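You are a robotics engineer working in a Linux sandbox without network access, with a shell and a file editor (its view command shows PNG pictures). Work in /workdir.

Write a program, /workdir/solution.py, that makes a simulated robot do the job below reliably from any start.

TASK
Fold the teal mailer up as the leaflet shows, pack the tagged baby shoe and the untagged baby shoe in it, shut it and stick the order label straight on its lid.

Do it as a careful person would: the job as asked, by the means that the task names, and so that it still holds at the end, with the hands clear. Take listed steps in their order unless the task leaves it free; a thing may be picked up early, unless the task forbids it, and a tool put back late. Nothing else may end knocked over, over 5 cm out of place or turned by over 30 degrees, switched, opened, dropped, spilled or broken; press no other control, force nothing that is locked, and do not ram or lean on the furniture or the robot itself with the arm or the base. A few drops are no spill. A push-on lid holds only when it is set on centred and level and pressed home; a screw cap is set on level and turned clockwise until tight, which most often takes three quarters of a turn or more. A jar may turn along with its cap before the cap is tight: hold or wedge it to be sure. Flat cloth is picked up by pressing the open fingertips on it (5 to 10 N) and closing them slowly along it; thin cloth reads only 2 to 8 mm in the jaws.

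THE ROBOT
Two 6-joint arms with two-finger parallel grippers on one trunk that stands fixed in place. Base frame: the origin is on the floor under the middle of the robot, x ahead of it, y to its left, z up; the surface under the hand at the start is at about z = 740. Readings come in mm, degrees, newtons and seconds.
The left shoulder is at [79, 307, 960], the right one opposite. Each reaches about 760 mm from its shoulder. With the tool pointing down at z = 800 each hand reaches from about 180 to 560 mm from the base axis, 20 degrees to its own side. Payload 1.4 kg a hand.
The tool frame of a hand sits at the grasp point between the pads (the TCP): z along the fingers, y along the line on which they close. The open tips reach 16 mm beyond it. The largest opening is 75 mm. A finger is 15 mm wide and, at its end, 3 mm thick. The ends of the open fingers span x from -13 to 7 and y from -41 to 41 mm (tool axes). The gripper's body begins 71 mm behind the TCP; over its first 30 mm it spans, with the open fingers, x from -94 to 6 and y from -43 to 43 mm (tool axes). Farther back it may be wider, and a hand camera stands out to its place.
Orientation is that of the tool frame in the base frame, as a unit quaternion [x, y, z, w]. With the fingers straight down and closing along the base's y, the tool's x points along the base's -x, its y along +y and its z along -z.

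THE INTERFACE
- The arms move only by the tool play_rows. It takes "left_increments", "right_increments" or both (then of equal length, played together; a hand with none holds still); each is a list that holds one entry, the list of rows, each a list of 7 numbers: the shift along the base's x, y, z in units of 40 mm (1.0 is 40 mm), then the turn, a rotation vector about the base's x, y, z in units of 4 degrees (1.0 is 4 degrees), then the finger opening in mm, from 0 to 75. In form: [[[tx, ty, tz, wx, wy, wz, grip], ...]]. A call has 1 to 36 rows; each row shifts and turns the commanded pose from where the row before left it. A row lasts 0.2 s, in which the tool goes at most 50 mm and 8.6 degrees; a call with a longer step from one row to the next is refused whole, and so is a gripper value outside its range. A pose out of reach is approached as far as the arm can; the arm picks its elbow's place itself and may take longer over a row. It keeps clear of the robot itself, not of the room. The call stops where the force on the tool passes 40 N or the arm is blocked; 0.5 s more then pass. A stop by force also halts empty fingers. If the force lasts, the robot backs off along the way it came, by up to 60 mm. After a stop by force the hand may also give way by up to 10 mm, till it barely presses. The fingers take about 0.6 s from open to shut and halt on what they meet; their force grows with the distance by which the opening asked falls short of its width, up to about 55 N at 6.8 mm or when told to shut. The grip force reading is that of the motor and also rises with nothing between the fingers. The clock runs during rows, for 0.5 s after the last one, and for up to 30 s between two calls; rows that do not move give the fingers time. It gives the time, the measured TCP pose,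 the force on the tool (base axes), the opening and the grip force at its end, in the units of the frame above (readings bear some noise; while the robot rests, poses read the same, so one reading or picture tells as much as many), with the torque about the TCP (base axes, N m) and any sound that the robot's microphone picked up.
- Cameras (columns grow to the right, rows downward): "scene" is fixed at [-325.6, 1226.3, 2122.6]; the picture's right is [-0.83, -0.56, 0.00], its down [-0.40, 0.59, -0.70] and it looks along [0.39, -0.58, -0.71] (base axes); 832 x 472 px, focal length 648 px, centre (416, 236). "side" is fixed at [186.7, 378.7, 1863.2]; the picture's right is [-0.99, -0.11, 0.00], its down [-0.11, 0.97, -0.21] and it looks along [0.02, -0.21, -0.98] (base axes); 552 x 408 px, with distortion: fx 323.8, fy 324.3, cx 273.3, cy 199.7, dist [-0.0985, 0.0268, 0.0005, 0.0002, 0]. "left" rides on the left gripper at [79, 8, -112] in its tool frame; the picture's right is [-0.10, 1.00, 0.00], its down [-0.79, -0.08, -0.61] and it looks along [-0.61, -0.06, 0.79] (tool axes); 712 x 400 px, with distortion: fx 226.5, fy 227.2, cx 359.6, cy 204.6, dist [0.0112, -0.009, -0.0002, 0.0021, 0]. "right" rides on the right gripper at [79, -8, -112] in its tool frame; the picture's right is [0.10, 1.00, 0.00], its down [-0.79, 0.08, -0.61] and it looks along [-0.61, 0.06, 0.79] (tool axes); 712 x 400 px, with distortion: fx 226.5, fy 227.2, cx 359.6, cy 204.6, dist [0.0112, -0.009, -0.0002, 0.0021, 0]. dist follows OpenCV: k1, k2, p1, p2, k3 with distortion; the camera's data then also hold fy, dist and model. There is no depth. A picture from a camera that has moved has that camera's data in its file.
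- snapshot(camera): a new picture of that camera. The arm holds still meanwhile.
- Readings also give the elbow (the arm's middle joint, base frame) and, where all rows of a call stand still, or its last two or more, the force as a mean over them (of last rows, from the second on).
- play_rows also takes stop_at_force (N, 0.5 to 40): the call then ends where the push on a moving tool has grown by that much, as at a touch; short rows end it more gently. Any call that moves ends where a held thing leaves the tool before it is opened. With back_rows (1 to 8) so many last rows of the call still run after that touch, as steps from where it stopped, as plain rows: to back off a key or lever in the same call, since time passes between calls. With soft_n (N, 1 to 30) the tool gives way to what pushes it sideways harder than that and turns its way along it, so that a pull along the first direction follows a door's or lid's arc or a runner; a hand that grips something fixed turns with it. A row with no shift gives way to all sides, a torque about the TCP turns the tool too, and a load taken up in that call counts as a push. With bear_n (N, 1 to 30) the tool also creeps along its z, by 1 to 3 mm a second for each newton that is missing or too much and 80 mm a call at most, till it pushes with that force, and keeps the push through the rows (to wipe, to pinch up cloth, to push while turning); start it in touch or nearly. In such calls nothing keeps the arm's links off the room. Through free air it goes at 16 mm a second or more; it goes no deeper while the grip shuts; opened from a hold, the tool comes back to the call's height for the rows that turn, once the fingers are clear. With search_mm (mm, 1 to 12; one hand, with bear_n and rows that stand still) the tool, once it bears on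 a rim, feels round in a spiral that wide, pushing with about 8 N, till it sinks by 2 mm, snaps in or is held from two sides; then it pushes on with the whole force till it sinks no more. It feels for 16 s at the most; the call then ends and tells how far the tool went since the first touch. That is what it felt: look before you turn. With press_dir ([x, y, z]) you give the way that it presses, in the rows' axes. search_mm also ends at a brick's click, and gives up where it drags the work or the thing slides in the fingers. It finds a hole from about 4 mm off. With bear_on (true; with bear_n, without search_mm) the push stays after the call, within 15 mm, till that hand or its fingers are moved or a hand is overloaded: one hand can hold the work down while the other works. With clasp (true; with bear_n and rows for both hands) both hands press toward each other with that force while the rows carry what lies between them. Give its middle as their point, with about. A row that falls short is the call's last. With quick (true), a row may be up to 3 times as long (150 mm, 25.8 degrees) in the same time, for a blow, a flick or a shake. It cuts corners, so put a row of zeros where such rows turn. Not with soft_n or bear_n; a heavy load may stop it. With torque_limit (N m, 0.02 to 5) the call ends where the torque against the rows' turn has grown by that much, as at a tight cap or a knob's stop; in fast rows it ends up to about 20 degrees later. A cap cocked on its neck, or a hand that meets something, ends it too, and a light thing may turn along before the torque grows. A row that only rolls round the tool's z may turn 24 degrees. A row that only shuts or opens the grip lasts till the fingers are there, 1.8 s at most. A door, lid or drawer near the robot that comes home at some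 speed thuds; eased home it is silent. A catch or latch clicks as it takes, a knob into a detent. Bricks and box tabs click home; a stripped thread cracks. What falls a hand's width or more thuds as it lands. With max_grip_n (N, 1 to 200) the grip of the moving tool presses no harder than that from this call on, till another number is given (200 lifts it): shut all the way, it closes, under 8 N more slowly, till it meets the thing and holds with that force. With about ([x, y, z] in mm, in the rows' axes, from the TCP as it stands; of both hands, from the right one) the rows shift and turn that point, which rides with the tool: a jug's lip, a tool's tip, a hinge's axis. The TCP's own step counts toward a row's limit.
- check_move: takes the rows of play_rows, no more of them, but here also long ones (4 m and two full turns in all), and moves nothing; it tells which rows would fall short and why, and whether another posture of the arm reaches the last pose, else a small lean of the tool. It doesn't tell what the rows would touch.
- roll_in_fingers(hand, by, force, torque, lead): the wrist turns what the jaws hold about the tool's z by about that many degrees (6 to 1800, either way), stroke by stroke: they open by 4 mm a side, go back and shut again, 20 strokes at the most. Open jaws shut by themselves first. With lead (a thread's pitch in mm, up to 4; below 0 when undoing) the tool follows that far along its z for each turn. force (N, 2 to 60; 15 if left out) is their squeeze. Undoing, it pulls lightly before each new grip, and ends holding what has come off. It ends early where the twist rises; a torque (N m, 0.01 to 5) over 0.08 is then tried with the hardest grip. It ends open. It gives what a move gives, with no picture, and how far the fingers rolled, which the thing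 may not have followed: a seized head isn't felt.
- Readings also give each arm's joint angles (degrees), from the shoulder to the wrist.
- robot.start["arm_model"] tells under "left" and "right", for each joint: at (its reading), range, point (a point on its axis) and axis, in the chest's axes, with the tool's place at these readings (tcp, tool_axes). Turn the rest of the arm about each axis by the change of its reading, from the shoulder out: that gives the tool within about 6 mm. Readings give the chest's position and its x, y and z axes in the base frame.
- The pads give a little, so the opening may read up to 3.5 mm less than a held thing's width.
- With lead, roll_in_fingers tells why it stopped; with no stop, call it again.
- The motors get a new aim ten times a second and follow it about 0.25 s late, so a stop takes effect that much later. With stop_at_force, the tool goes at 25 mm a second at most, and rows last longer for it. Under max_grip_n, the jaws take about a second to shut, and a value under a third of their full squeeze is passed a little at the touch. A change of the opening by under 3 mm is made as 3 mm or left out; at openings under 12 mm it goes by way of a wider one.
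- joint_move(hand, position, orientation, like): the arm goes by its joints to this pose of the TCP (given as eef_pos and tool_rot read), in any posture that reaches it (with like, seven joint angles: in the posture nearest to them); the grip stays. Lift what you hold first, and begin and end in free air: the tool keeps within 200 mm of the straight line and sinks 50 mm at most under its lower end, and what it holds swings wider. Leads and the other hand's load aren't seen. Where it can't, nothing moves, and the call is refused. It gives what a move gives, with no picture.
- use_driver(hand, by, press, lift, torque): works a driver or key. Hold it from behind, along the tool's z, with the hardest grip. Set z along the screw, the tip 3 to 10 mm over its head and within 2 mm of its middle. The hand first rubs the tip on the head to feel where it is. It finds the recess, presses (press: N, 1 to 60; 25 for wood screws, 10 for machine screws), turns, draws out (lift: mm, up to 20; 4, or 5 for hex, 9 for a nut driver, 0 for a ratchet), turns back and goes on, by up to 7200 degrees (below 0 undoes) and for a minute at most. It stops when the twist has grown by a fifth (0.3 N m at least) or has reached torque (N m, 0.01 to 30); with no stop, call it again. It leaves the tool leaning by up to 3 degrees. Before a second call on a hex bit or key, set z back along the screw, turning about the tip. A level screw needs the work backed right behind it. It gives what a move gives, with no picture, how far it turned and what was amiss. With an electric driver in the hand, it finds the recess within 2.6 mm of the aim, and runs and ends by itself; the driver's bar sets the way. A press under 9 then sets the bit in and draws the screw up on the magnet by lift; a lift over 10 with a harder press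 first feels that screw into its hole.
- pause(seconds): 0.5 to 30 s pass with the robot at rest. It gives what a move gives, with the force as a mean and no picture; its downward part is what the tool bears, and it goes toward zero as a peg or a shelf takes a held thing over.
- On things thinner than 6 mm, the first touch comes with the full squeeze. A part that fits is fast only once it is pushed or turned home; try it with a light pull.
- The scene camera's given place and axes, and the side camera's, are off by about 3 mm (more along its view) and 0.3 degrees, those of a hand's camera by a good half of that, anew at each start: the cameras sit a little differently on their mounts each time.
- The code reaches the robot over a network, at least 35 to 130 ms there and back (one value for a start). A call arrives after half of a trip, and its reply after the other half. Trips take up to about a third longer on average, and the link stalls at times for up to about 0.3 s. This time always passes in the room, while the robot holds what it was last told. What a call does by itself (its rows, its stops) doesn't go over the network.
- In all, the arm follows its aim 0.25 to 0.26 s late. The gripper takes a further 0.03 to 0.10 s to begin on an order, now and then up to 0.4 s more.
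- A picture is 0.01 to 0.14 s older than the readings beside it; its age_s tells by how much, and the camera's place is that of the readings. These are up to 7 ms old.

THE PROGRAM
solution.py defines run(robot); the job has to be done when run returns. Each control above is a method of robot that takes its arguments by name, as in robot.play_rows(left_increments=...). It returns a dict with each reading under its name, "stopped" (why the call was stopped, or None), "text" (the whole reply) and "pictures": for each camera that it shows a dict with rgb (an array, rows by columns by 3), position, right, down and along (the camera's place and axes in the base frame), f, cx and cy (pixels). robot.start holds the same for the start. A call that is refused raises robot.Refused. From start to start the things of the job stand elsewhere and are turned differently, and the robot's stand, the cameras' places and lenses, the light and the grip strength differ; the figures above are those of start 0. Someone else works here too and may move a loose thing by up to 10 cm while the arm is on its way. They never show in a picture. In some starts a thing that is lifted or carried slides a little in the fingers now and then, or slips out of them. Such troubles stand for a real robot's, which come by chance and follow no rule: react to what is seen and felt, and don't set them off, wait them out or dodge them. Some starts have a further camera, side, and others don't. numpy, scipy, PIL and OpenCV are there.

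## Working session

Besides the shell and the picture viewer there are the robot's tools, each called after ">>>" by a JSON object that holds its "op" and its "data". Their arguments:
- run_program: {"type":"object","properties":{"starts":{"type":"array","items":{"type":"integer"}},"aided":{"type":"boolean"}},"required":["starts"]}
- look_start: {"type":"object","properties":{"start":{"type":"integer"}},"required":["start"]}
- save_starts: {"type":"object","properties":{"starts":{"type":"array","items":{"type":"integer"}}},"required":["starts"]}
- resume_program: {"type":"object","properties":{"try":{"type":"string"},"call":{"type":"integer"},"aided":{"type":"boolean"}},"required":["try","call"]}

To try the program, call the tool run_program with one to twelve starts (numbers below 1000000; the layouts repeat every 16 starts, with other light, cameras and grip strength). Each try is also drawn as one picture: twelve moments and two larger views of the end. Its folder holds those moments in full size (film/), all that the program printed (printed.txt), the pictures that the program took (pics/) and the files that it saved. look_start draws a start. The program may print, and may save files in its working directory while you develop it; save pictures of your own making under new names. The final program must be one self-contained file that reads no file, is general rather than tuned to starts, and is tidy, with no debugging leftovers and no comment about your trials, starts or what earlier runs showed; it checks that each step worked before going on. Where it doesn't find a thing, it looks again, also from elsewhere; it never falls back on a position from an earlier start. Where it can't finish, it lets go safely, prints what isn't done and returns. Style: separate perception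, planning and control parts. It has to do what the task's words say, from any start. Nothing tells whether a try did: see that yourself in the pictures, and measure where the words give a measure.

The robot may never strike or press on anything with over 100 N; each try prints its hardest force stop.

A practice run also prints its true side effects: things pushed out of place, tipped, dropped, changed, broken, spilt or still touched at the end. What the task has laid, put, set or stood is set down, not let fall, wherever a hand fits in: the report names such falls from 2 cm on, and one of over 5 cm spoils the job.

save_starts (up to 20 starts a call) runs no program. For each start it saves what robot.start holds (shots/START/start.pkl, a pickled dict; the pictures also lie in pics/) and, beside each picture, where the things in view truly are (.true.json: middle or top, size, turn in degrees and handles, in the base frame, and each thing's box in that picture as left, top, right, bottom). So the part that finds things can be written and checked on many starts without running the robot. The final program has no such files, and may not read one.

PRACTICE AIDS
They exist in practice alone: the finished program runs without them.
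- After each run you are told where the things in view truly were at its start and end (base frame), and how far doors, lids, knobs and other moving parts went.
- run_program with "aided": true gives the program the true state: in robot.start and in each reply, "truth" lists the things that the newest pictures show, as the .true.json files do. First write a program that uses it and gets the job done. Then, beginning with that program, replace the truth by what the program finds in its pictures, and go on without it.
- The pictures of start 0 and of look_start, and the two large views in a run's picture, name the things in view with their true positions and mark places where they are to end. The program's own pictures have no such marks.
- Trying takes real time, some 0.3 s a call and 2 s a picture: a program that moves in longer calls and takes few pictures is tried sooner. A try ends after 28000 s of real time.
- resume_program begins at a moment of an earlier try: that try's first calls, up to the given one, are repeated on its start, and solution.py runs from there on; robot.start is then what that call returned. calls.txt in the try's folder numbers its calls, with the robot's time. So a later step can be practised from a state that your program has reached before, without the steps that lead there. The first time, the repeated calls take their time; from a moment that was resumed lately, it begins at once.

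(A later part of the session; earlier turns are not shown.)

```bash
cd /workdir && cat $(ls -d runs/* | tail -1)/log.txt
```

```text
0 -8 0 3.5 [  41.6 -120.1   -0.7] [  42.  -120.8   -0.4] [  41.9 -120.5    2.5] 2.9
0 -3 0 3.5 [  49.1 -119.8   -0.4] [  49.1 -119.8    1.7] [  49.  -119.3    7.4] 7.1
0 2 0 3.5 [  34.4 -119.5    0.1] [  34.3 -120.     0.8] [  33.9 -119.2    6.1] 5.4
0 7 0 3.5 [ 32.5 -92.9   6.4] [ 33.7 -93.8   9.2] [ 34.7 -94.7  14. ] x
0 12 0 3.5 [  49.4 -119.3    0.6] [  49.7 -119.6    1.8] [  44.3 -103.    14. ] x
0 -8 0 3.5 [  34.7 -120.    -0.9] [  34.7 -120.2    0.8] [  34.7 -119.5    5.3] 6.4
0 -3 0 3.5 [  39.  -119.    -0.5] [  38.9 -119.2    1.9] [  39.  -118.6    7.5] 7.5
0 2 0 3.5 [  49.5 -118.8    0.6] [  49.8 -118.8    2.4] [  49.8 -118.3    8.2] 7.2
0 7 0 3.5 [  32.3 -118.6    0.9] [  31.7 -107.8    4.7] [ 24.2 -96.6  16.3] x
0 12 0 3.5 [ 33.9 -97.2   8.4] [ 35.6 -97.9  11. ] [ 33.7 -96.4  17.4] x
75 2 0 2.5 [  49.4 -119.5   -0.5] [  49.5 -120.     0.6] [  47.1 -112.8    7.6] x
75 2 0 3.5 [  33.1 -119.1   -0.2] [  33.1 -119.7    0.8] [  32.9 -119.3    4.3] 5.4
75 2 0 4.5 [  40.  -118.6   -0.3] [  40.  -118.7    0.9] [  39.9 -118.2    6.9] 7.0
75 2 20 2.5 [  50.4 -119.     1. ] [  50.  -119.4    3. ] [  45.3 -106.9   13.8] x
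75 2 20 3.5 [  36.6 -118.3    0.6] [  36.2 -118.7    1.3] [  36.5 -118.5    5.3] 4.7
75 2 20 4.5 [  42.6 -117.7    0.9] [  42.5 -118.     2.3] [ 28.7 -83.3  17.5] x
  ! 156.6 None ['the right forearm leant on something, up to 6 N: ']
  ! 157.3 None ['the right forearm leant on something, up to 8 N: ']
  ! 158.9 None ['the right forearm leant on something, up to 11 N: ']
  ! 160.3 None ['the right forearm leant on something, up to 10 N: ']
  ! 161.5 None ['the right forearm leant on something, up to 7 N: ']
75 2 -20 2.5 [  40.2 -101.6    1.9] [  40.9 -100.6    3.6] [  41.2 -100.7    4.2] x
  ! 162.9 None ['the right forearm leant on something, up to 9 N: ']
  ! 163.7 None ['the right forearm leant on something, up to 7 N: ']
  ! 164.7 None ['the right forearm leant on something, up to 9 N: ']
  ! 165.4 None ['the right forearm leant on something, up to 11 N: ']
  ! 166.2 None ['the right forearm leant on something, up to 12 N: ']
  ! 167.8 None ['the right forearm leant on something, up to 14 N: ']
  ! 169.2 None ['the right forearm leant on something, up to 11 N: ']
  ! 170.4 None ['the right forearm leant on something, up to 7 N: ']
75 2 -20 3.5 [  29.9 -101.1    1.9] [  30.4 -102.     3.7] [  30.8 -101.8    5.1] x
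  ! 172.1 None ['the right forearm leant on something, up to 11 N: ']
  ! 172.8 None ['the right forearm leant on something, up to 9 N: ']
  ! 173.8 None ['the right forearm leant on something, up to 11 N: ']
  ! 174.6 None ['the right forearm leant on something, up to 11 N: ']
  ! 175.4 None ['the right forearm leant on something, up to 11 N: ']
  ! 177.2 None ['the right forearm leant on something, up to 14 N: ']
  ! 178.6 None ['the right forearm leant on something, up to 10 N: ']
  ! 179.8 None ['the right forearm leant on something, up to 7 N: ']
75 2 -20 4.5 [ 26.9 -94.6   2.1] [ 28.4 -95.3   4.7] [ 28.7 -95.4   5.1] x
  ! 181.3 None ['the right forearm leant on something, up to 10 N: ']
  ! 182.6 None ['right hand out of reach, approached as far as the arm can: row 3 (row 3: the arm would meet the other arm; short by 1.0 mm and 4.0 degrees)', 'the right forearm leant on something, up to 17 N: ']
  ! 183.3 None ['right hand out of reach, approached as far as the arm can: row 1 (row 1: the arm would meet the other arm; short by 13.0 mm and 2.0 degrees)', 'the right forearm leant on something, up to 16 N: ']
  ! 184.1 None ['right hand out of reach, approached as far as the arm can: row 1 (row 1: the arm would meet the other arm; short by 9.0 mm and 1.0 degrees)', 'the right forearm leant on something, up to 16 N: ']
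  ! 184.9 None ['right hand out of reach, approached as far as the arm can: row 1 (row 1: the arm would meet the other arm; short by 7.0 mm and 1.0 degrees)', 'the right forearm leant on something, up to 16 N: ']
  ! 185.7 None ['right hand out of reach, approached as far as the arm can: row 1 (row 1: the arm would meet the other arm; short by 7.0 mm and 1.0 degrees)', 'the right forearm leant on something, up to 16 N: ']
75 2 -35 2.5 [  46.6 -117.6   33.3] [  46.6 -117.6   33.3] [  46.5 -117.6   33.2] 0.0
  ! 186.6 None ['right hand out of reach, approached as far as the arm can: row 1 (row 1: the arm would meet the other arm; short by 11.0 mm and 2.0 degrees)', 'the right forearm leant on something, up to 16 N: ']
  ! 187.4 None ['right hand out of reach, approached as far as the arm can: row 1 (row 1: the arm would meet the other arm; short by 30.0 mm and 6.0 degrees)', 'the right forearm leant on something, up to 16 N: ']
  ! 188.2 None ['right hand out of reach, approached as far as the arm can: row 1 (row 1: the arm would meet the other arm; short by 11.0 mm and 2.0 degrees)', 'the right forearm leant on something, up to 16 N: ']
  ! 188.9 None ['right hand out of reach, approached as far as the arm can: row 1 (row 1: the arm would meet the other arm; short by 8.0 mm and 1.0 degrees)', 'the right forearm leant on something, up to 16 N: ']
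  ! 189.9 None ['right hand out of reach, approached as far as the arm can: row 1 (row 1: the arm would meet the other arm; short by 6.0 mm and 1.0 degrees)', 'the right forearm leant on something, up to 16 N: ']
  ! 190.7 None ['right hand out of reach, approached as far as the arm can: row 1 (row 1: the arm would meet the other arm; short by 6.0 mm and 1.0 degrees)', 'the right forearm leant on something, up to 16 N: ']
75 2 -35 3.5 [  46.4 -117.5   33.2] [  46.4 -117.5   33.2] [  46.4 -117.5   33.2] 0.0
  ! 191.5 None ['right hand out of reach, approached as far as the arm can: row 1 (row 1: the arm would meet the other arm; short by 12.0 mm and 2.0 degrees)', 'the right forearm leant on something, up to 16 N: ']
  ! 192.3 None ['right hand out of reach, approached as far as the arm can: row 1 (row 1: the arm would meet the other arm; short by 27.0 mm and 6.0 degrees)', 'the right forearm leant on something, up to 16 N: ']
  ! 193.1 None ['right hand out of reach, approached as far as the arm can: row 1 (row 1: the arm would meet the other arm; short by 12.0 mm and 2.0 degrees)', 'the right forearm leant on something, up to 16 N: ']
  ! 193.9 None ['right hand out of reach, approached as far as the arm can: row 1 (row 1: the arm would meet the other arm; short by 8.0 mm and 1.0 degrees)', 'the right forearm leant on something, up to 16 N: ']
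  ! 194.7 None ['right hand out of reach, approached as far as the arm can: row 1 (row 1: the arm would meet the other arm; short by 6.0 mm and 1.0 degrees)', 'the right forearm leant on something, up to 16 N: ']
  ! 195.5 None ['right hand out of reach, approached as far as the arm can: row 1 (row 1: the arm would meet the other arm; short by 6.0 mm and 1.0 degrees)', 'the right forearm leant on something, up to 16 N: ']
75 2 -35 4.5 [  46.3 -117.5   33.1] [  46.3 -117.4   33.1] [  46.3 -117.4   33.1] 0.0
  ! 196.4 None ['right hand out of reach, approached as far as the arm can: row 1 (row 1: the arm would meet the other arm; short by 11.0 mm and 2.0 degrees)', 'the right forearm leant on something, up to 16 N: ']
  ! 198.8 None ['the right forearm leant on something, up to 17 N: ']
0 3 20 3.5 [  55.  -108.5    0.4] [  53.9 -108.6    1.6] [  53.9 -108.3    2.4] x
  ! 209.0 None ['the right forearm leant on something, up to 15 N: ']
  ! 210.0 None ['the right forearm leant on something, up to 16 N: ']
  ! 210.9 None ['the right forearm leant on something, up to 17 N: ']
  ! 211.7 None ['the right forearm leant on something, up to 17 N: ']
  ! 213.3 None ['the right forearm leant on something, up to 21 N: ']
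  ! 214.7 None ['the right forearm leant on something, up to 21 N: ']
  ! 215.8 None ['the right forearm leant on something, up to 16 N: ']
0 3 -20 3.5 [  47.4 -117.4    1.7] [  47.5 -117.8    3.5] [  47.6 -117.8    4.1] 0.0
  ! 217.3 None ['the right forearm leant on something, up to 16 N: ']
  ! 218.5 None ['right hand out of reach, approached as far as the arm can: row 3 (row 3: the arm would meet the other arm; short by 3.0 mm and 5.0 degrees)', 'the right forearm leant on something, up to 22 N: ']
  ! 219.3 None ['right hand out of reach, approached as far as the arm can: row 1 (row 1: the arm would meet the other arm; short by 9.0 mm and 3.0 degrees)', 'the right forearm leant on something, up to 20 N: ']
  ! 220.1 None ['right hand out of reach, approached as far as the arm can: row 1 (row 1: the arm would meet the other arm; short by 7.0 mm and 1.0 degrees)', 'the right forearm leant on something, up to 19 N: ']
  ! 220.9 None ['right hand out of reach, approached as far as the arm can: row 1 (row 1: the arm would meet the other arm; short by 6.0 mm and 1.0 degrees)', 'the right forearm leant on something, up to 19 N: ']
  ! 221.7 None ['right hand out of reach, approached as far as the arm can: row 1 (row 1: the arm would meet the other arm; short by 5.0 mm and 1.0 degrees)', 'the right forearm leant on something, up to 19 N: ']
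0 3 -35 3.5 [  51.6 -132.9   19.6] [  51.5 -132.9   19.5] [  51.5 -132.8   19.5] 0.0
  ! 222.6 None ['right hand out of reach, approached as far as the arm can: row 1 (row 1: the arm would meet the other arm; short by 8.0 mm and 3.0 degrees)', 'the right forearm leant on something, up to 19 N: ']
LOOK 14  [433.0, -43.0, 741.0] -86.0 tilt 0 {}
CHECKPOINT last 201
```

```bash
cd /workdir; ls; wc -l src/*.py dev.py
```

```text
__pycache__
build.py
dev.py
ex.py
flat.py
kin.py
lib.py
pics
runs
shots
show.py
solution.py
src
start0
tmp
util.py
  209 src/a_geometry.py
   29 src/b_mailer.py
  178 src/c_perception.py
  149 src/d_control.py
   56 dev.py
  621 total
```

```bash
cd /workdir; cat src/a_geometry.py src/b_mailer.py
```

```text
import cv2
import numpy as np
from scipy.optimize import least_squares
from scipy.spatial.transform import Rotation

# =============================================================================
# Geometry (mm and degrees; poses are 4 x 4 matrices)
# =============================================================================

X, Y, Z = np.eye(3)
HANDS = ("left", "right")
SIDE = {"left": 1, "right": -1}
TABLE_Z = 740.0


class Failed(Exception):
    """A step could not be done."""


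def unit(v):
    v = np.asarray(v, float)
    return v / np.linalg.norm(v, axis=-1, keepdims=True)


def cosd(angle):
    return np.cos(np.radians(angle))


def sind(angle):
    return np.sin(np.radians(angle))


def wrap(angle):
    return (angle + 180.0) % 360.0 - 180.0


def pose(rotation=np.eye(3), position=(0, 0, 0)):
    matrix = np.eye(4)
    matrix[:3, :3] = rotation
    matrix[:3, 3] = position
    return matrix


def shift(x=0.0, y=0.0, z=0.0):
    return pose(position=(x, y, z))


def spin(vector):
    """Rotation matrix of a rotation vector in degrees."""
    return cv2.Rodrigues(np.radians(np.asarray(vector, float)))[0]


def spin_vector(rotation):
    return np.degrees(Rotation.from_matrix(rotation).as_rotvec())


def turn(axis, angle, about=(0, 0, 0)):
    rotation = spin(np.asarray(axis, float) * angle)
    return pose(rotation, np.asarray(about) - rotation @ about)


def invert(matrix):
    return pose(matrix[:3, :3].T, -matrix[:3, :3].T @ matrix[:3, 3])


def apply(matrix, points):
    return np.asarray(points, float) @ matrix[:3, :3].T + matrix[:3, 3]


def planar(x, y, yaw):
    """Frame lying on the table."""
    return shift(x, y, TABLE_Z) @ turn(Z, yaw)


def heading(matrix):
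    return np.degrees(np.arctan2(matrix[1, 0], matrix[0, 0]))


def gap(a, b):
    """Distance and angle between two poses."""
    return (np.linalg.norm(a[:3, 3] - b[:3, 3]),
            np.linalg.norm(spin_vector(b[:3, :3] @ a[:3, :3].T)))


def blend(a, b, t):
    rotation = spin(t * spin_vector(b[:3, :3] @ a[:3, :3].T)) @ a[:3, :3]
    return pose(rotation, a[:3, 3] + t * (b[:3, 3] - a[:3, 3]))


def place(rotation, tool_point, target):
    """Tool pose of this rotation that puts a point of the tool on the target."""
    return pose(rotation, np.asarray(target, float) - rotation @ tool_point)


# =============================================================================
# Arm kinematics
# =============================================================================

DOWN = np.diag([-1.0, 1.0, -1.0])
JOINT_RANGE = np.array([[-148, 173], [-88, 118], [22, 175], [-88, 88], [2, 178], [-118, 118.0]])
UPPER_ARM = 264.0
FOREARM = np.array([245.0, 0.0, 60.0])
WRIST = 74.0
WRIST_IN_TOOL = np.array([-44.0, 0.0, -166.3])


def arm_root(hand):
    return np.array([60.0, 300.0 * SIDE[hand], 960.0])


def chain(hand, q):
    """Tool pose, and the places of shoulder, elbow and the two wrist joints."""
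    side = SIDE[hand]
    swing = spin(Z * -side * q[0])
    shoulder = arm_root(hand) + swing @ (20.0, 0, 0)
    elbow = shoulder + swing @ spin(Y * q[1]) @ (0, 0, UPPER_ARM)
    wrist = elbow + swing @ spin(Y * (q[1] + q[2] - 90)) @ FOREARM
    pitched = swing @ spin(Y * (q[1] + q[2] + q[3] - 180))
    cross = wrist - pitched @ (0, 0, WRIST)
    rotation = pitched @ spin(X * side * (q[4] - 90)) @ spin(Z * side * q[5]) @ DOWN
    return pose(rotation, cross - rotation @ WRIST_IN_TOOL), np.array([shoulder, elbow, wrist, cross])


def forward(hand, q):
    return chain(hand, q)[0]


def inverse(hand, tool):
    """Joint angles for a tool pose; a pose beyond reach gives a straight elbow."""
    side = SIDE[hand]
    cross = apply(tool, WRIST_IN_TOOL) - arm_root(hand)
    azimuth = np.degrees(np.arctan2(cross[1], cross[0]))
    m = spin(Z * -azimuth) @ tool[:3, :3] @ DOWN
    lean = np.degrees(np.arcsin(np.clip(-m[1, 2], -1, 1)))
    pitch = np.degrees(np.arctan2(m[0, 2], m[2, 2]))
    roll = np.degrees(np.arctan2(m[1, 0], m[1, 1]))
    out = np.hypot(cross[0], cross[1]) - 20 + WRIST * sind(pitch)
    up = cross[2] + WRIST * cosd(pitch)
    forearm = np.linalg.norm(FOREARM)
    bend = np.arccos(np.clip((out**2 + up**2 - UPPER_ARM**2 - forearm**2) / (2 * UPPER_ARM * forearm), -1, 1))
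    shoulder = np.degrees(np.arctan2(out, up)
                          - np.arctan2(forearm * np.sin(bend), UPPER_ARM + forearm * np.cos(bend)))
    elbow = np.degrees(bend + np.arctan2(FOREARM[2], FOREARM[0]))
    return np.array([-side * azimuth, shoulder, elbow, pitch + 180 - shoulder - elbow,
                     90 + side * lean, side * roll])


def joint_torque(hand, q, point, force):
    """Torques (N m) with which the joints make a point of the tool exert a force."""
    tool, (shoulder, elbow, wrist, cross) = chain(hand, q)
    side = SIDE[hand]
    swing = spin(Z * -side * q[0])
    pitched = swing @ spin(Y * (q[1] + q[2] + q[3] - 180))
    axes = np.array([-side * Z, *[swing[:, 1]] * 3, side * pitched[:, 0], -side * tool[:3, 2]])
    levers = apply(tool, point) - np.array([arm_root(hand), shoulder, elbow, wrist, cross, cross])
    return np.cross(axes, levers) @ force / 1000


def joint_margin(q):
    return min((q - JOINT_RANGE[:, 0]).min(), (JOINT_RANGE[:, 1] - q).min())


def gravity_torque(hand, q):
    """Rough torque (N m) of the arm's own weight on each joint."""
    tool, joints = chain(hand, q)
    swing = spin(Z * -SIDE[hand] * q[0])
    out = joints @ swing[:, 0]
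    grip = apply(tool, (-44, 0, -100))
    masses = np.array([1.3, 1.0, 0.5, 1.0])
    places = np.array([out[:2].mean(), out[1:3].mean(), out[3], grip @ swing[:, 0]])
    pitching = [masses[i:] @ (places[i:] - out[i]) for i in range(3)]
    leaning = -SIDE[hand] * (grip - joints[3]) @ swing[:, 1] * cosd(q[1] + q[2] + q[3] - 180)
    return 0.00981 * np.array([0, *pitching, leaning, 0])


class ArmModel:
    """Maps motor readings to the true poses of a hand and its camera."""

    PLAY = np.array([0.18, 0.06, 0.03, 0.08, 0.08, 0.08])
    PRIOR = np.array([0.0] * 12 + [0.05, 0.03, 0.25, 0.2])
    SPREAD = np.array([3.0] * 6 + [2.5] * 3 + [0.17] * 3 + [0.1] * 4)

    def __init__(self, hand, mount):
        self.hand = hand
        self.mount = mount
        self.params = self.PRIOR.copy()
        self.finger_shift = np.zeros(3)

    def joint_error(self, params, torque, lag):
        return params[:6] + np.r_[0, params[12:16], 0] * torque + self.PLAY * np.tanh(lag / 0.2)

    def camera_mount(self, params):
        return pose(spin(params[9:12]) @ self.mount[:3, :3], self.mount[:3, 3] + params[6:9])

    def camera(self, posture, params=None):
        params = self.params if params is None else params
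        q, torque, lag = posture
        return forward(self.hand, q + self.joint_error(params, torque, lag)) @ self.camera_mount(params)

    def camera_in_tool(self):
        return shift(*self.finger_shift) @ self.mount

    def tool(self, posture):
        return self.camera(posture) @ invert(self.camera_in_tool())

    def joints(self, tool):
        """Motor angles at which the fingers truly take this pose."""
        q = inverse(self.hand, tool @ self.camera_in_tool() @ invert(self.camera_mount(self.params)))
        return q - self.joint_error(self.params, gravity_torque(self.hand, q - self.params[:6]), 0.0)


# =============================================================================
# The mailer (its frame: middle of the base, x to its right, y toward the lid)
# =============================================================================

CARD = 1.7
WALL_Y, WALL_H = 62.0, 58.1
SIDE_X, TOP_X, INNER_X, INNER_END = 85.9, 143.9, 148.6, 205.5
EAR_X, EAR_END = 83.3, 140.8
LID_Y, TUCK_Y, TUCK_END = 120.1, 241.8, 294.8
WING_X, WING_END = 77.4, 127.5

_FRONT = [(0, -108.8), (4.5, -109.7), (8.2, -112.2), (10.6, -115.8), (11.5, -120.1), (EAR_X, -120.1)]
_EAR = [(EAR_X, 118.9), (117, 116.4), (EAR_END, 103.1), (EAR_END, 64.0)]
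_INNER = [(INNER_X, -59.7), (INNER_END, -56.9), (INNER_END, 56.9), (INNER_X, 59.7)]
_WING = [(80, 121.5), (95.6, 129.5), (107.6, 141.3), (118.9, 158.1), (WING_END, 175.3), (WING_END, 220),
         (WING_X, 237.8)]
_TUCK = [(73.4, TUCK_Y), (73.4, 273), (71, 283), (64.4, 290.9), (53, TUCK_END), (0, TUCK_END)]


def mirrored(half):
    """A symmetric outline from its right half, counter-clockwise."""
    half = np.array(half, float)
    return np.vstack([half, (half * (-1, 1))[::-1][half[::-1, 0] > 0]])


BLANK_OUTLINE = mirrored(_FRONT + [(x, -y) for x, y in _EAR] + [(TOP_X, -WALL_Y)] + _INNER + [(TOP_X, WALL_Y)]
                         + _EAR[::-1] + _WING + _TUCK)
```

```bash
cd /workdir; cat src/d_control.py dev.py; cat solution.py
```

```text
# =============================================================================
# Control
# =============================================================================

class Way:
    """A waypoint: tool pose, finger opening and the force (N) that a point of the tool is to exert."""

    def __init__(self, tool=None, opening=None, push=(0, 0, 0), point=(0, 0, 16)):
        self.tool, self.opening = tool, opening
        self.push, self.point = np.asarray(push, float), np.asarray(point, float)


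class Arm:
    """What is known of one arm: its model, its readings and what it was last told."""

    DROOP = np.array([0.0, 0.3, -1.0, 1.1, 0.0, 0.0])
    FRICTION = np.array([0.3, 0.7, 0.45, 0.4, 0.45, 0.5])
    STIFFNESS = np.radians([80.0, 80.0, 80.0, 10.0, 10.0, 10.0])

    def __init__(self, hand, start):
        self.hand = hand
        self.reading = start
        tool = pose(np.array(start["arm_model"][hand]["tool_axes"]).T, start[hand + "_eef_pos"])
        self.model = ArmModel(hand, invert(tool) @ Picture(start["pictures"][hand]).pose)
        self.opening = min(75.0, self.width)
        self.rebase()

    def read_pose(self):
        return pose(Rotation.from_quat(self.reading[self.hand + "_tool_rot"]).as_matrix(),
                    self.reading[self.hand + "_eef_pos"])

    def posture(self):
        q = inverse(self.hand, self.read_pose())
        return q, gravity_torque(self.hand, q), q - inverse(self.hand, self.command)

    @property
    def tool(self):
        """Where the fingers truly are."""
        return self.model.tool(self.posture())

    @property
    def goal(self):
        """Where the fingers were last sent."""
        return self.model.tool((self.aim, gravity_torque(self.hand, self.aim), 0.0))

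    @property
    def width(self):
        return self.reading[self.hand + "_width"]

    @property
    def force(self):
        return np.array(self.reading[self.hand + "_force"])

    def row_to(self, q, opening, torque):
        """Row that sends the joints to q with this torque, their droop and friction made up for."""
        self.slack = np.clip(self.slack + (q - self.aim) / 0.3, -1, 1)
        self.aim, self.opening, self.torque = q, opening, torque
        wanted = q - self.DROOP + self.FRICTION * self.slack + self.trim + torque / self.STIFFNESS
        target = forward(self.hand, np.clip(wanted, JOINT_RANGE[:, 0] + 0.5, JOINT_RANGE[:, 1] - 0.5))
        step = (target[:3, 3] - self.command[:3, 3]) / 40
        twist = spin_vector(target[:3, :3] @ self.command[:3, :3].T) / 4
        self.command = target
        return [float(v) for v in (*step, *twist, np.clip(opening, 0, 75))]

    def rebase(self):
        """After a stop the robot's command is where the arm stands."""
        self.command = self.read_pose()
        self.aim = self.posture()[0]
        self.trim, self.slack, self.torque = np.zeros((3, 6))


class Rig:
    """Both arms: moves through true poses, and pictures with true camera poses."""

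    def __init__(self, robot):
        self.robot = robot
        self.arms = {hand: Arm(hand, robot.start) for hand in HANDS}
        self.cameras = list(robot.start["pictures"])

    def __getitem__(self, hand):
        return self.arms[hand]

    def take(self, reply):
        for arm in self.arms.values():
            arm.reading = reply
        return reply

    def snapshot(self, camera):
        picture = Picture(self.robot.snapshot(camera=camera)["pictures"][camera])
        if camera in HANDS:
            picture.taken_by(self[camera])
        return picture

    def play(self, tracks, **options):
        """Plays lists of (joint angles, opening, torque), one per hand. False if the robot stopped early."""
        count = len(next(iter(tracks.values())))
        for first in range(0, count, 36):
            rows = {hand + "_increments": [[self[hand].row_to(*step) for step in track[first:first + 36]]]
                    for hand, track in tracks.items()}
            reply = self.take(self.robot.play_rows(**rows, **options))
            if reply["stopped"] or "out of reach" in reply["text"]:
                for hand in tracks:
                    self[hand].rebase()
                return False
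        return True

    def move(self, paths, speed=100.0, **options):
        """Goes through waypoints, each a tool pose or a Way; the hands keep in step."""
        tracks = {hand: [] for hand in paths}
        last = {hand: (self[hand].goal, self[hand].opening, self[hand].torque) for hand in paths}
        for index in range(max(len(path) for path in paths.values())):
            ends = dict(last)
            for hand, path in paths.items():
                if index < len(path):
                    way = path[index] if isinstance(path[index], Way) else Way(path[index])
                    tool = last[hand][0] if way.tool is None else way.tool
                    ends[hand] = (tool, last[hand][1] if way.opening is None else way.opening,
                                  joint_torque(hand, inverse(hand, tool), way.point, way.push))
            gaps = np.array([(*gap(last[hand][0], ends[hand][0]),
                              np.abs((ends[hand][2] - last[hand][2]) / Arm.STIFFNESS).max())
                             for hand in paths]).max(axis=0)
            count = int(max(1, np.ceil(gaps / (0.2 * speed, min(6.0, 0.08 * speed), 1.5)).max()))
            for hand in paths:
                for t in np.arange(1, count + 1) / count:
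                    q = self[hand].model.joints(blend(last[hand][0], ends[hand][0], t))
                    if joint_margin(q) < -3:
                        raise Failed(f"the {hand} hand cannot reach where it is needed")
                    tracks[hand].append((q, *(a + t * (b - a) for a, b in zip(last[hand][1:], ends[hand][1:]))))
            last = ends
        return self.play(tracks, **options)

    def go(self, hand, *path, speed=100.0, **options):
        return self.move({hand: path}, speed, **options)

    def grip(self, hand, opening, **options):
        self.play({hand: [(self[hand].aim, opening, self[hand].torque)] * 2}, **options)
        return self[hand].width

    def settle(self, *hands, within=1.0, tries=4):
        """Trims the commands of free hands until they rest where they were sent."""
        for _ in range(tries):
            off = [self[hand] for hand in hands if gap(self[hand].tool, self[hand].goal)[0] > within]
            if not off:
                break
            for arm in off:
                arm.trim = np.clip(arm.trim + 0.9 * (arm.aim - arm.posture()[0]), -2.5, 2.5)
            self.play({arm.hand: [(arm.aim, arm.opening, arm.torque)] for arm in off})
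from lib import *
import pickle,time
np.set_printoptions(suppress=True,precision=1,linewidth=200)
def facing(z,x):
    z=unit(z);x=unit(np.asarray(x,float)-z*(z@x));return np.array([x,np.cross(z,x),z]).T
SHORT={'front wall':'F','back wall':'B','lid':'lid','tuck flap':'T'}
for s in('left','right'):
    for k,v in (('front ear','fe'),('back ear','be'),('outer wall','o'),('wall top','t'),('inner wall','i'),('lid wing','w')): SHORT[s+' '+k]=s[0].upper()+v
class Counted:
    def __init__(s,robot,n=0): s._r=robot;s.n=n
    def __getattr__(s,k):
        v=getattr(s._r,k)
        if k in('start','Refused'): return v
        def f(**kw):
            s.n+=1
            return v(**kw)
        return f
def resume(robot,run,name):
    import glob
    d,n=pickle.load(open(glob.glob(f'/workdir/runs/{run}*')[0]+f'/ck_{name}.pkl','rb'))
    r=Dev.__new__(Dev);r.__dict__.update(d);r.robot=Counted(robot,n);r.pics=[];r.raw=[];r.lines=[];return r
class Dev(Rig):
    def ck(s,name):
        pickle.dump(({k:v for k,v in s.__dict__.items() if k not in('robot','pics','raw','lines')},s.robot.n),open(f'ck_{name}.pkl','wb'));s.say('CHECKPOINT',name,s.robot.n)
    def __init__(s,robot,cal='/workdir/tmp/cal3.pkl'):
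        super().__init__(Counted(robot));s.start_truth=robot.start.get('truth');s.pics=[];s.raw=[];s.lines=[]
        if cal:
            P,s.B=pickle.load(open(cal,'rb'))
            for h in HANDS: s[h].model.params,s[h].model.finger_shift=P[h]
    def say(s,*a):
        s.lines.append(' '.join(str(x) for x in a));open('log.txt','w').write('\n'.join(s.lines)+'\n')
    def take(s,reply):
        extra=[f'{k}: {v}' for k,v in reply.items() if not k.startswith(('left_','right_','chest','text','clock','truth','pictures','stopped')) and 'joints allow' not in k]
        if reply['stopped'] or extra: s.say('  !',reply['clock'],reply['stopped'],extra)
        s.clock=reply['clock']
        return super().take(reply)
    def at(s,R,tp,p): return s.B@place(R,np.asarray(tp,float),p)
    def way(s,R,tp,p,push=(0,0,0),w=None): return Way(s.at(R,tp,p),w,s.B[:3,:3]@np.array(push,float),tp)
    def rep(s,h,tp,tag=''):
        a=s[h];iB=invert(s.B)
        s.say(tag,h[0],'goal',apply(iB@a.goal,tp),'is',apply(iB@a.tool,tp),'F',iB[:3,:3]@a.force,'w',a.width,'lag',a.posture()[2]);s.raw.append((h,a.posture(),a.force,a.reading[h+'_torque']))
    def look(s,*cams,tag=''):
        T={}
        for c in cams:
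            r=s.robot.snapshot(camera=c);p=Picture(r['pictures'][c])
            if c in HANDS:p.taken_by(s[c])
            s.pics.append((tag,c,p,r.get('truth'),{h:(s[h].tool,s[h].width) for h in HANDS}))
            for t in r.get('truth',[]): T[t['name']]=t
        s.T=T;m=T.get('teal mailer',{})
        s.ang={SHORT[n[12:]]:t['now'] for n,t in T.items() if 'now' in t}
        s.say('LOOK',len(s.pics)-len(cams),tag,m.get('centre'),m.get('yaw'),'tilt',m.get('tilt'),{k:v for k,v in s.ang.items() if abs(v)>0.25})
    def resync(s):
        m=s.T['teal mailer'];c=np.array(m['centre'])
        if not hasattr(s,'B0'): s.B0=s.B.copy();t=[t for t in s.start_truth if t['name']=='teal mailer'][0];s.c0=np.array(t['centre']);s.y0=t['yaw']
        s.B=planar(*(s.B0[:3,3]+c-s.c0)[:2],heading(s.B0)+m['yaw']-s.y0)
    def done(s): s.ck('last');pickle.dump(s.pics,open('pics.pkl','wb'));pickle.dump(s.raw,open('raw.pkl','wb'))
import sys
sys.path.insert(0,'/workdir')
from dev import *
def run(robot):
    r=resume(robot,'014','held')
    try: exp(r)
    finally: r.done()
def exp(r):
    k=0
    def now(): return apply(invert(r.B)@r['right'].tool,tp)
    trials=[(0,th,0,3.5) for th in (-8,-3,2,7,12)]*2+[(75,2,ph,f) for ph in (0,20,-20,-35) for f in (2.5,3.5,4.5)]+[(0,3,ph,3.5) for ph in (20,-20,-35)]
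    for w,th,ph,fy in trials:
        k+=1
        RF=spin(X*th)@facing([-sind(ph),0,-cosd(ph)],X);tp=[0,37.5,16] if w else [0,-3,16]
        if ph>0: tp[0]=3
        if ph<0: tp[0]=-3
        x=35+k%3*8
        try:
            r.go('right',r.way(RF,tp,[x,-127,15],w=w),speed=150)
        except Failed: r.say('unreachable');continue
        r.go('right',r.at(RF,tp,[x,-126,5]),speed=40);r.settle('right',within=2,tries=2)
        r.go('right',r.way(RF,tp,[x,-126,0],[0,0,-2]),r.way(RF,tp,[x,-120,0],[0,fy+1,-2]),speed=15);out=[now()]
        r.go('right',r.way(RF,tp,[x,-120,0],[0,fy,0]),r.way(RF,tp,[x,-120,3],[0,fy,0]),speed=10);out.append(now())
        r.go('right',r.way(RF,tp,[x,-119.5,8],[0,fy,0]),speed=12);out.append(now())
        if out[-1][1]<-116: r.look('right');r.lines.pop()
        r.say(w,th,ph,fy,*out,r.ang.get('F') if out[-1][1]<-116 else 'x')
        r.go('right',r.way(RF,tp,[x,-120,8]) ,r.way(RF,tp,[x,-127,15]),speed=40)
    r.look('right')
```

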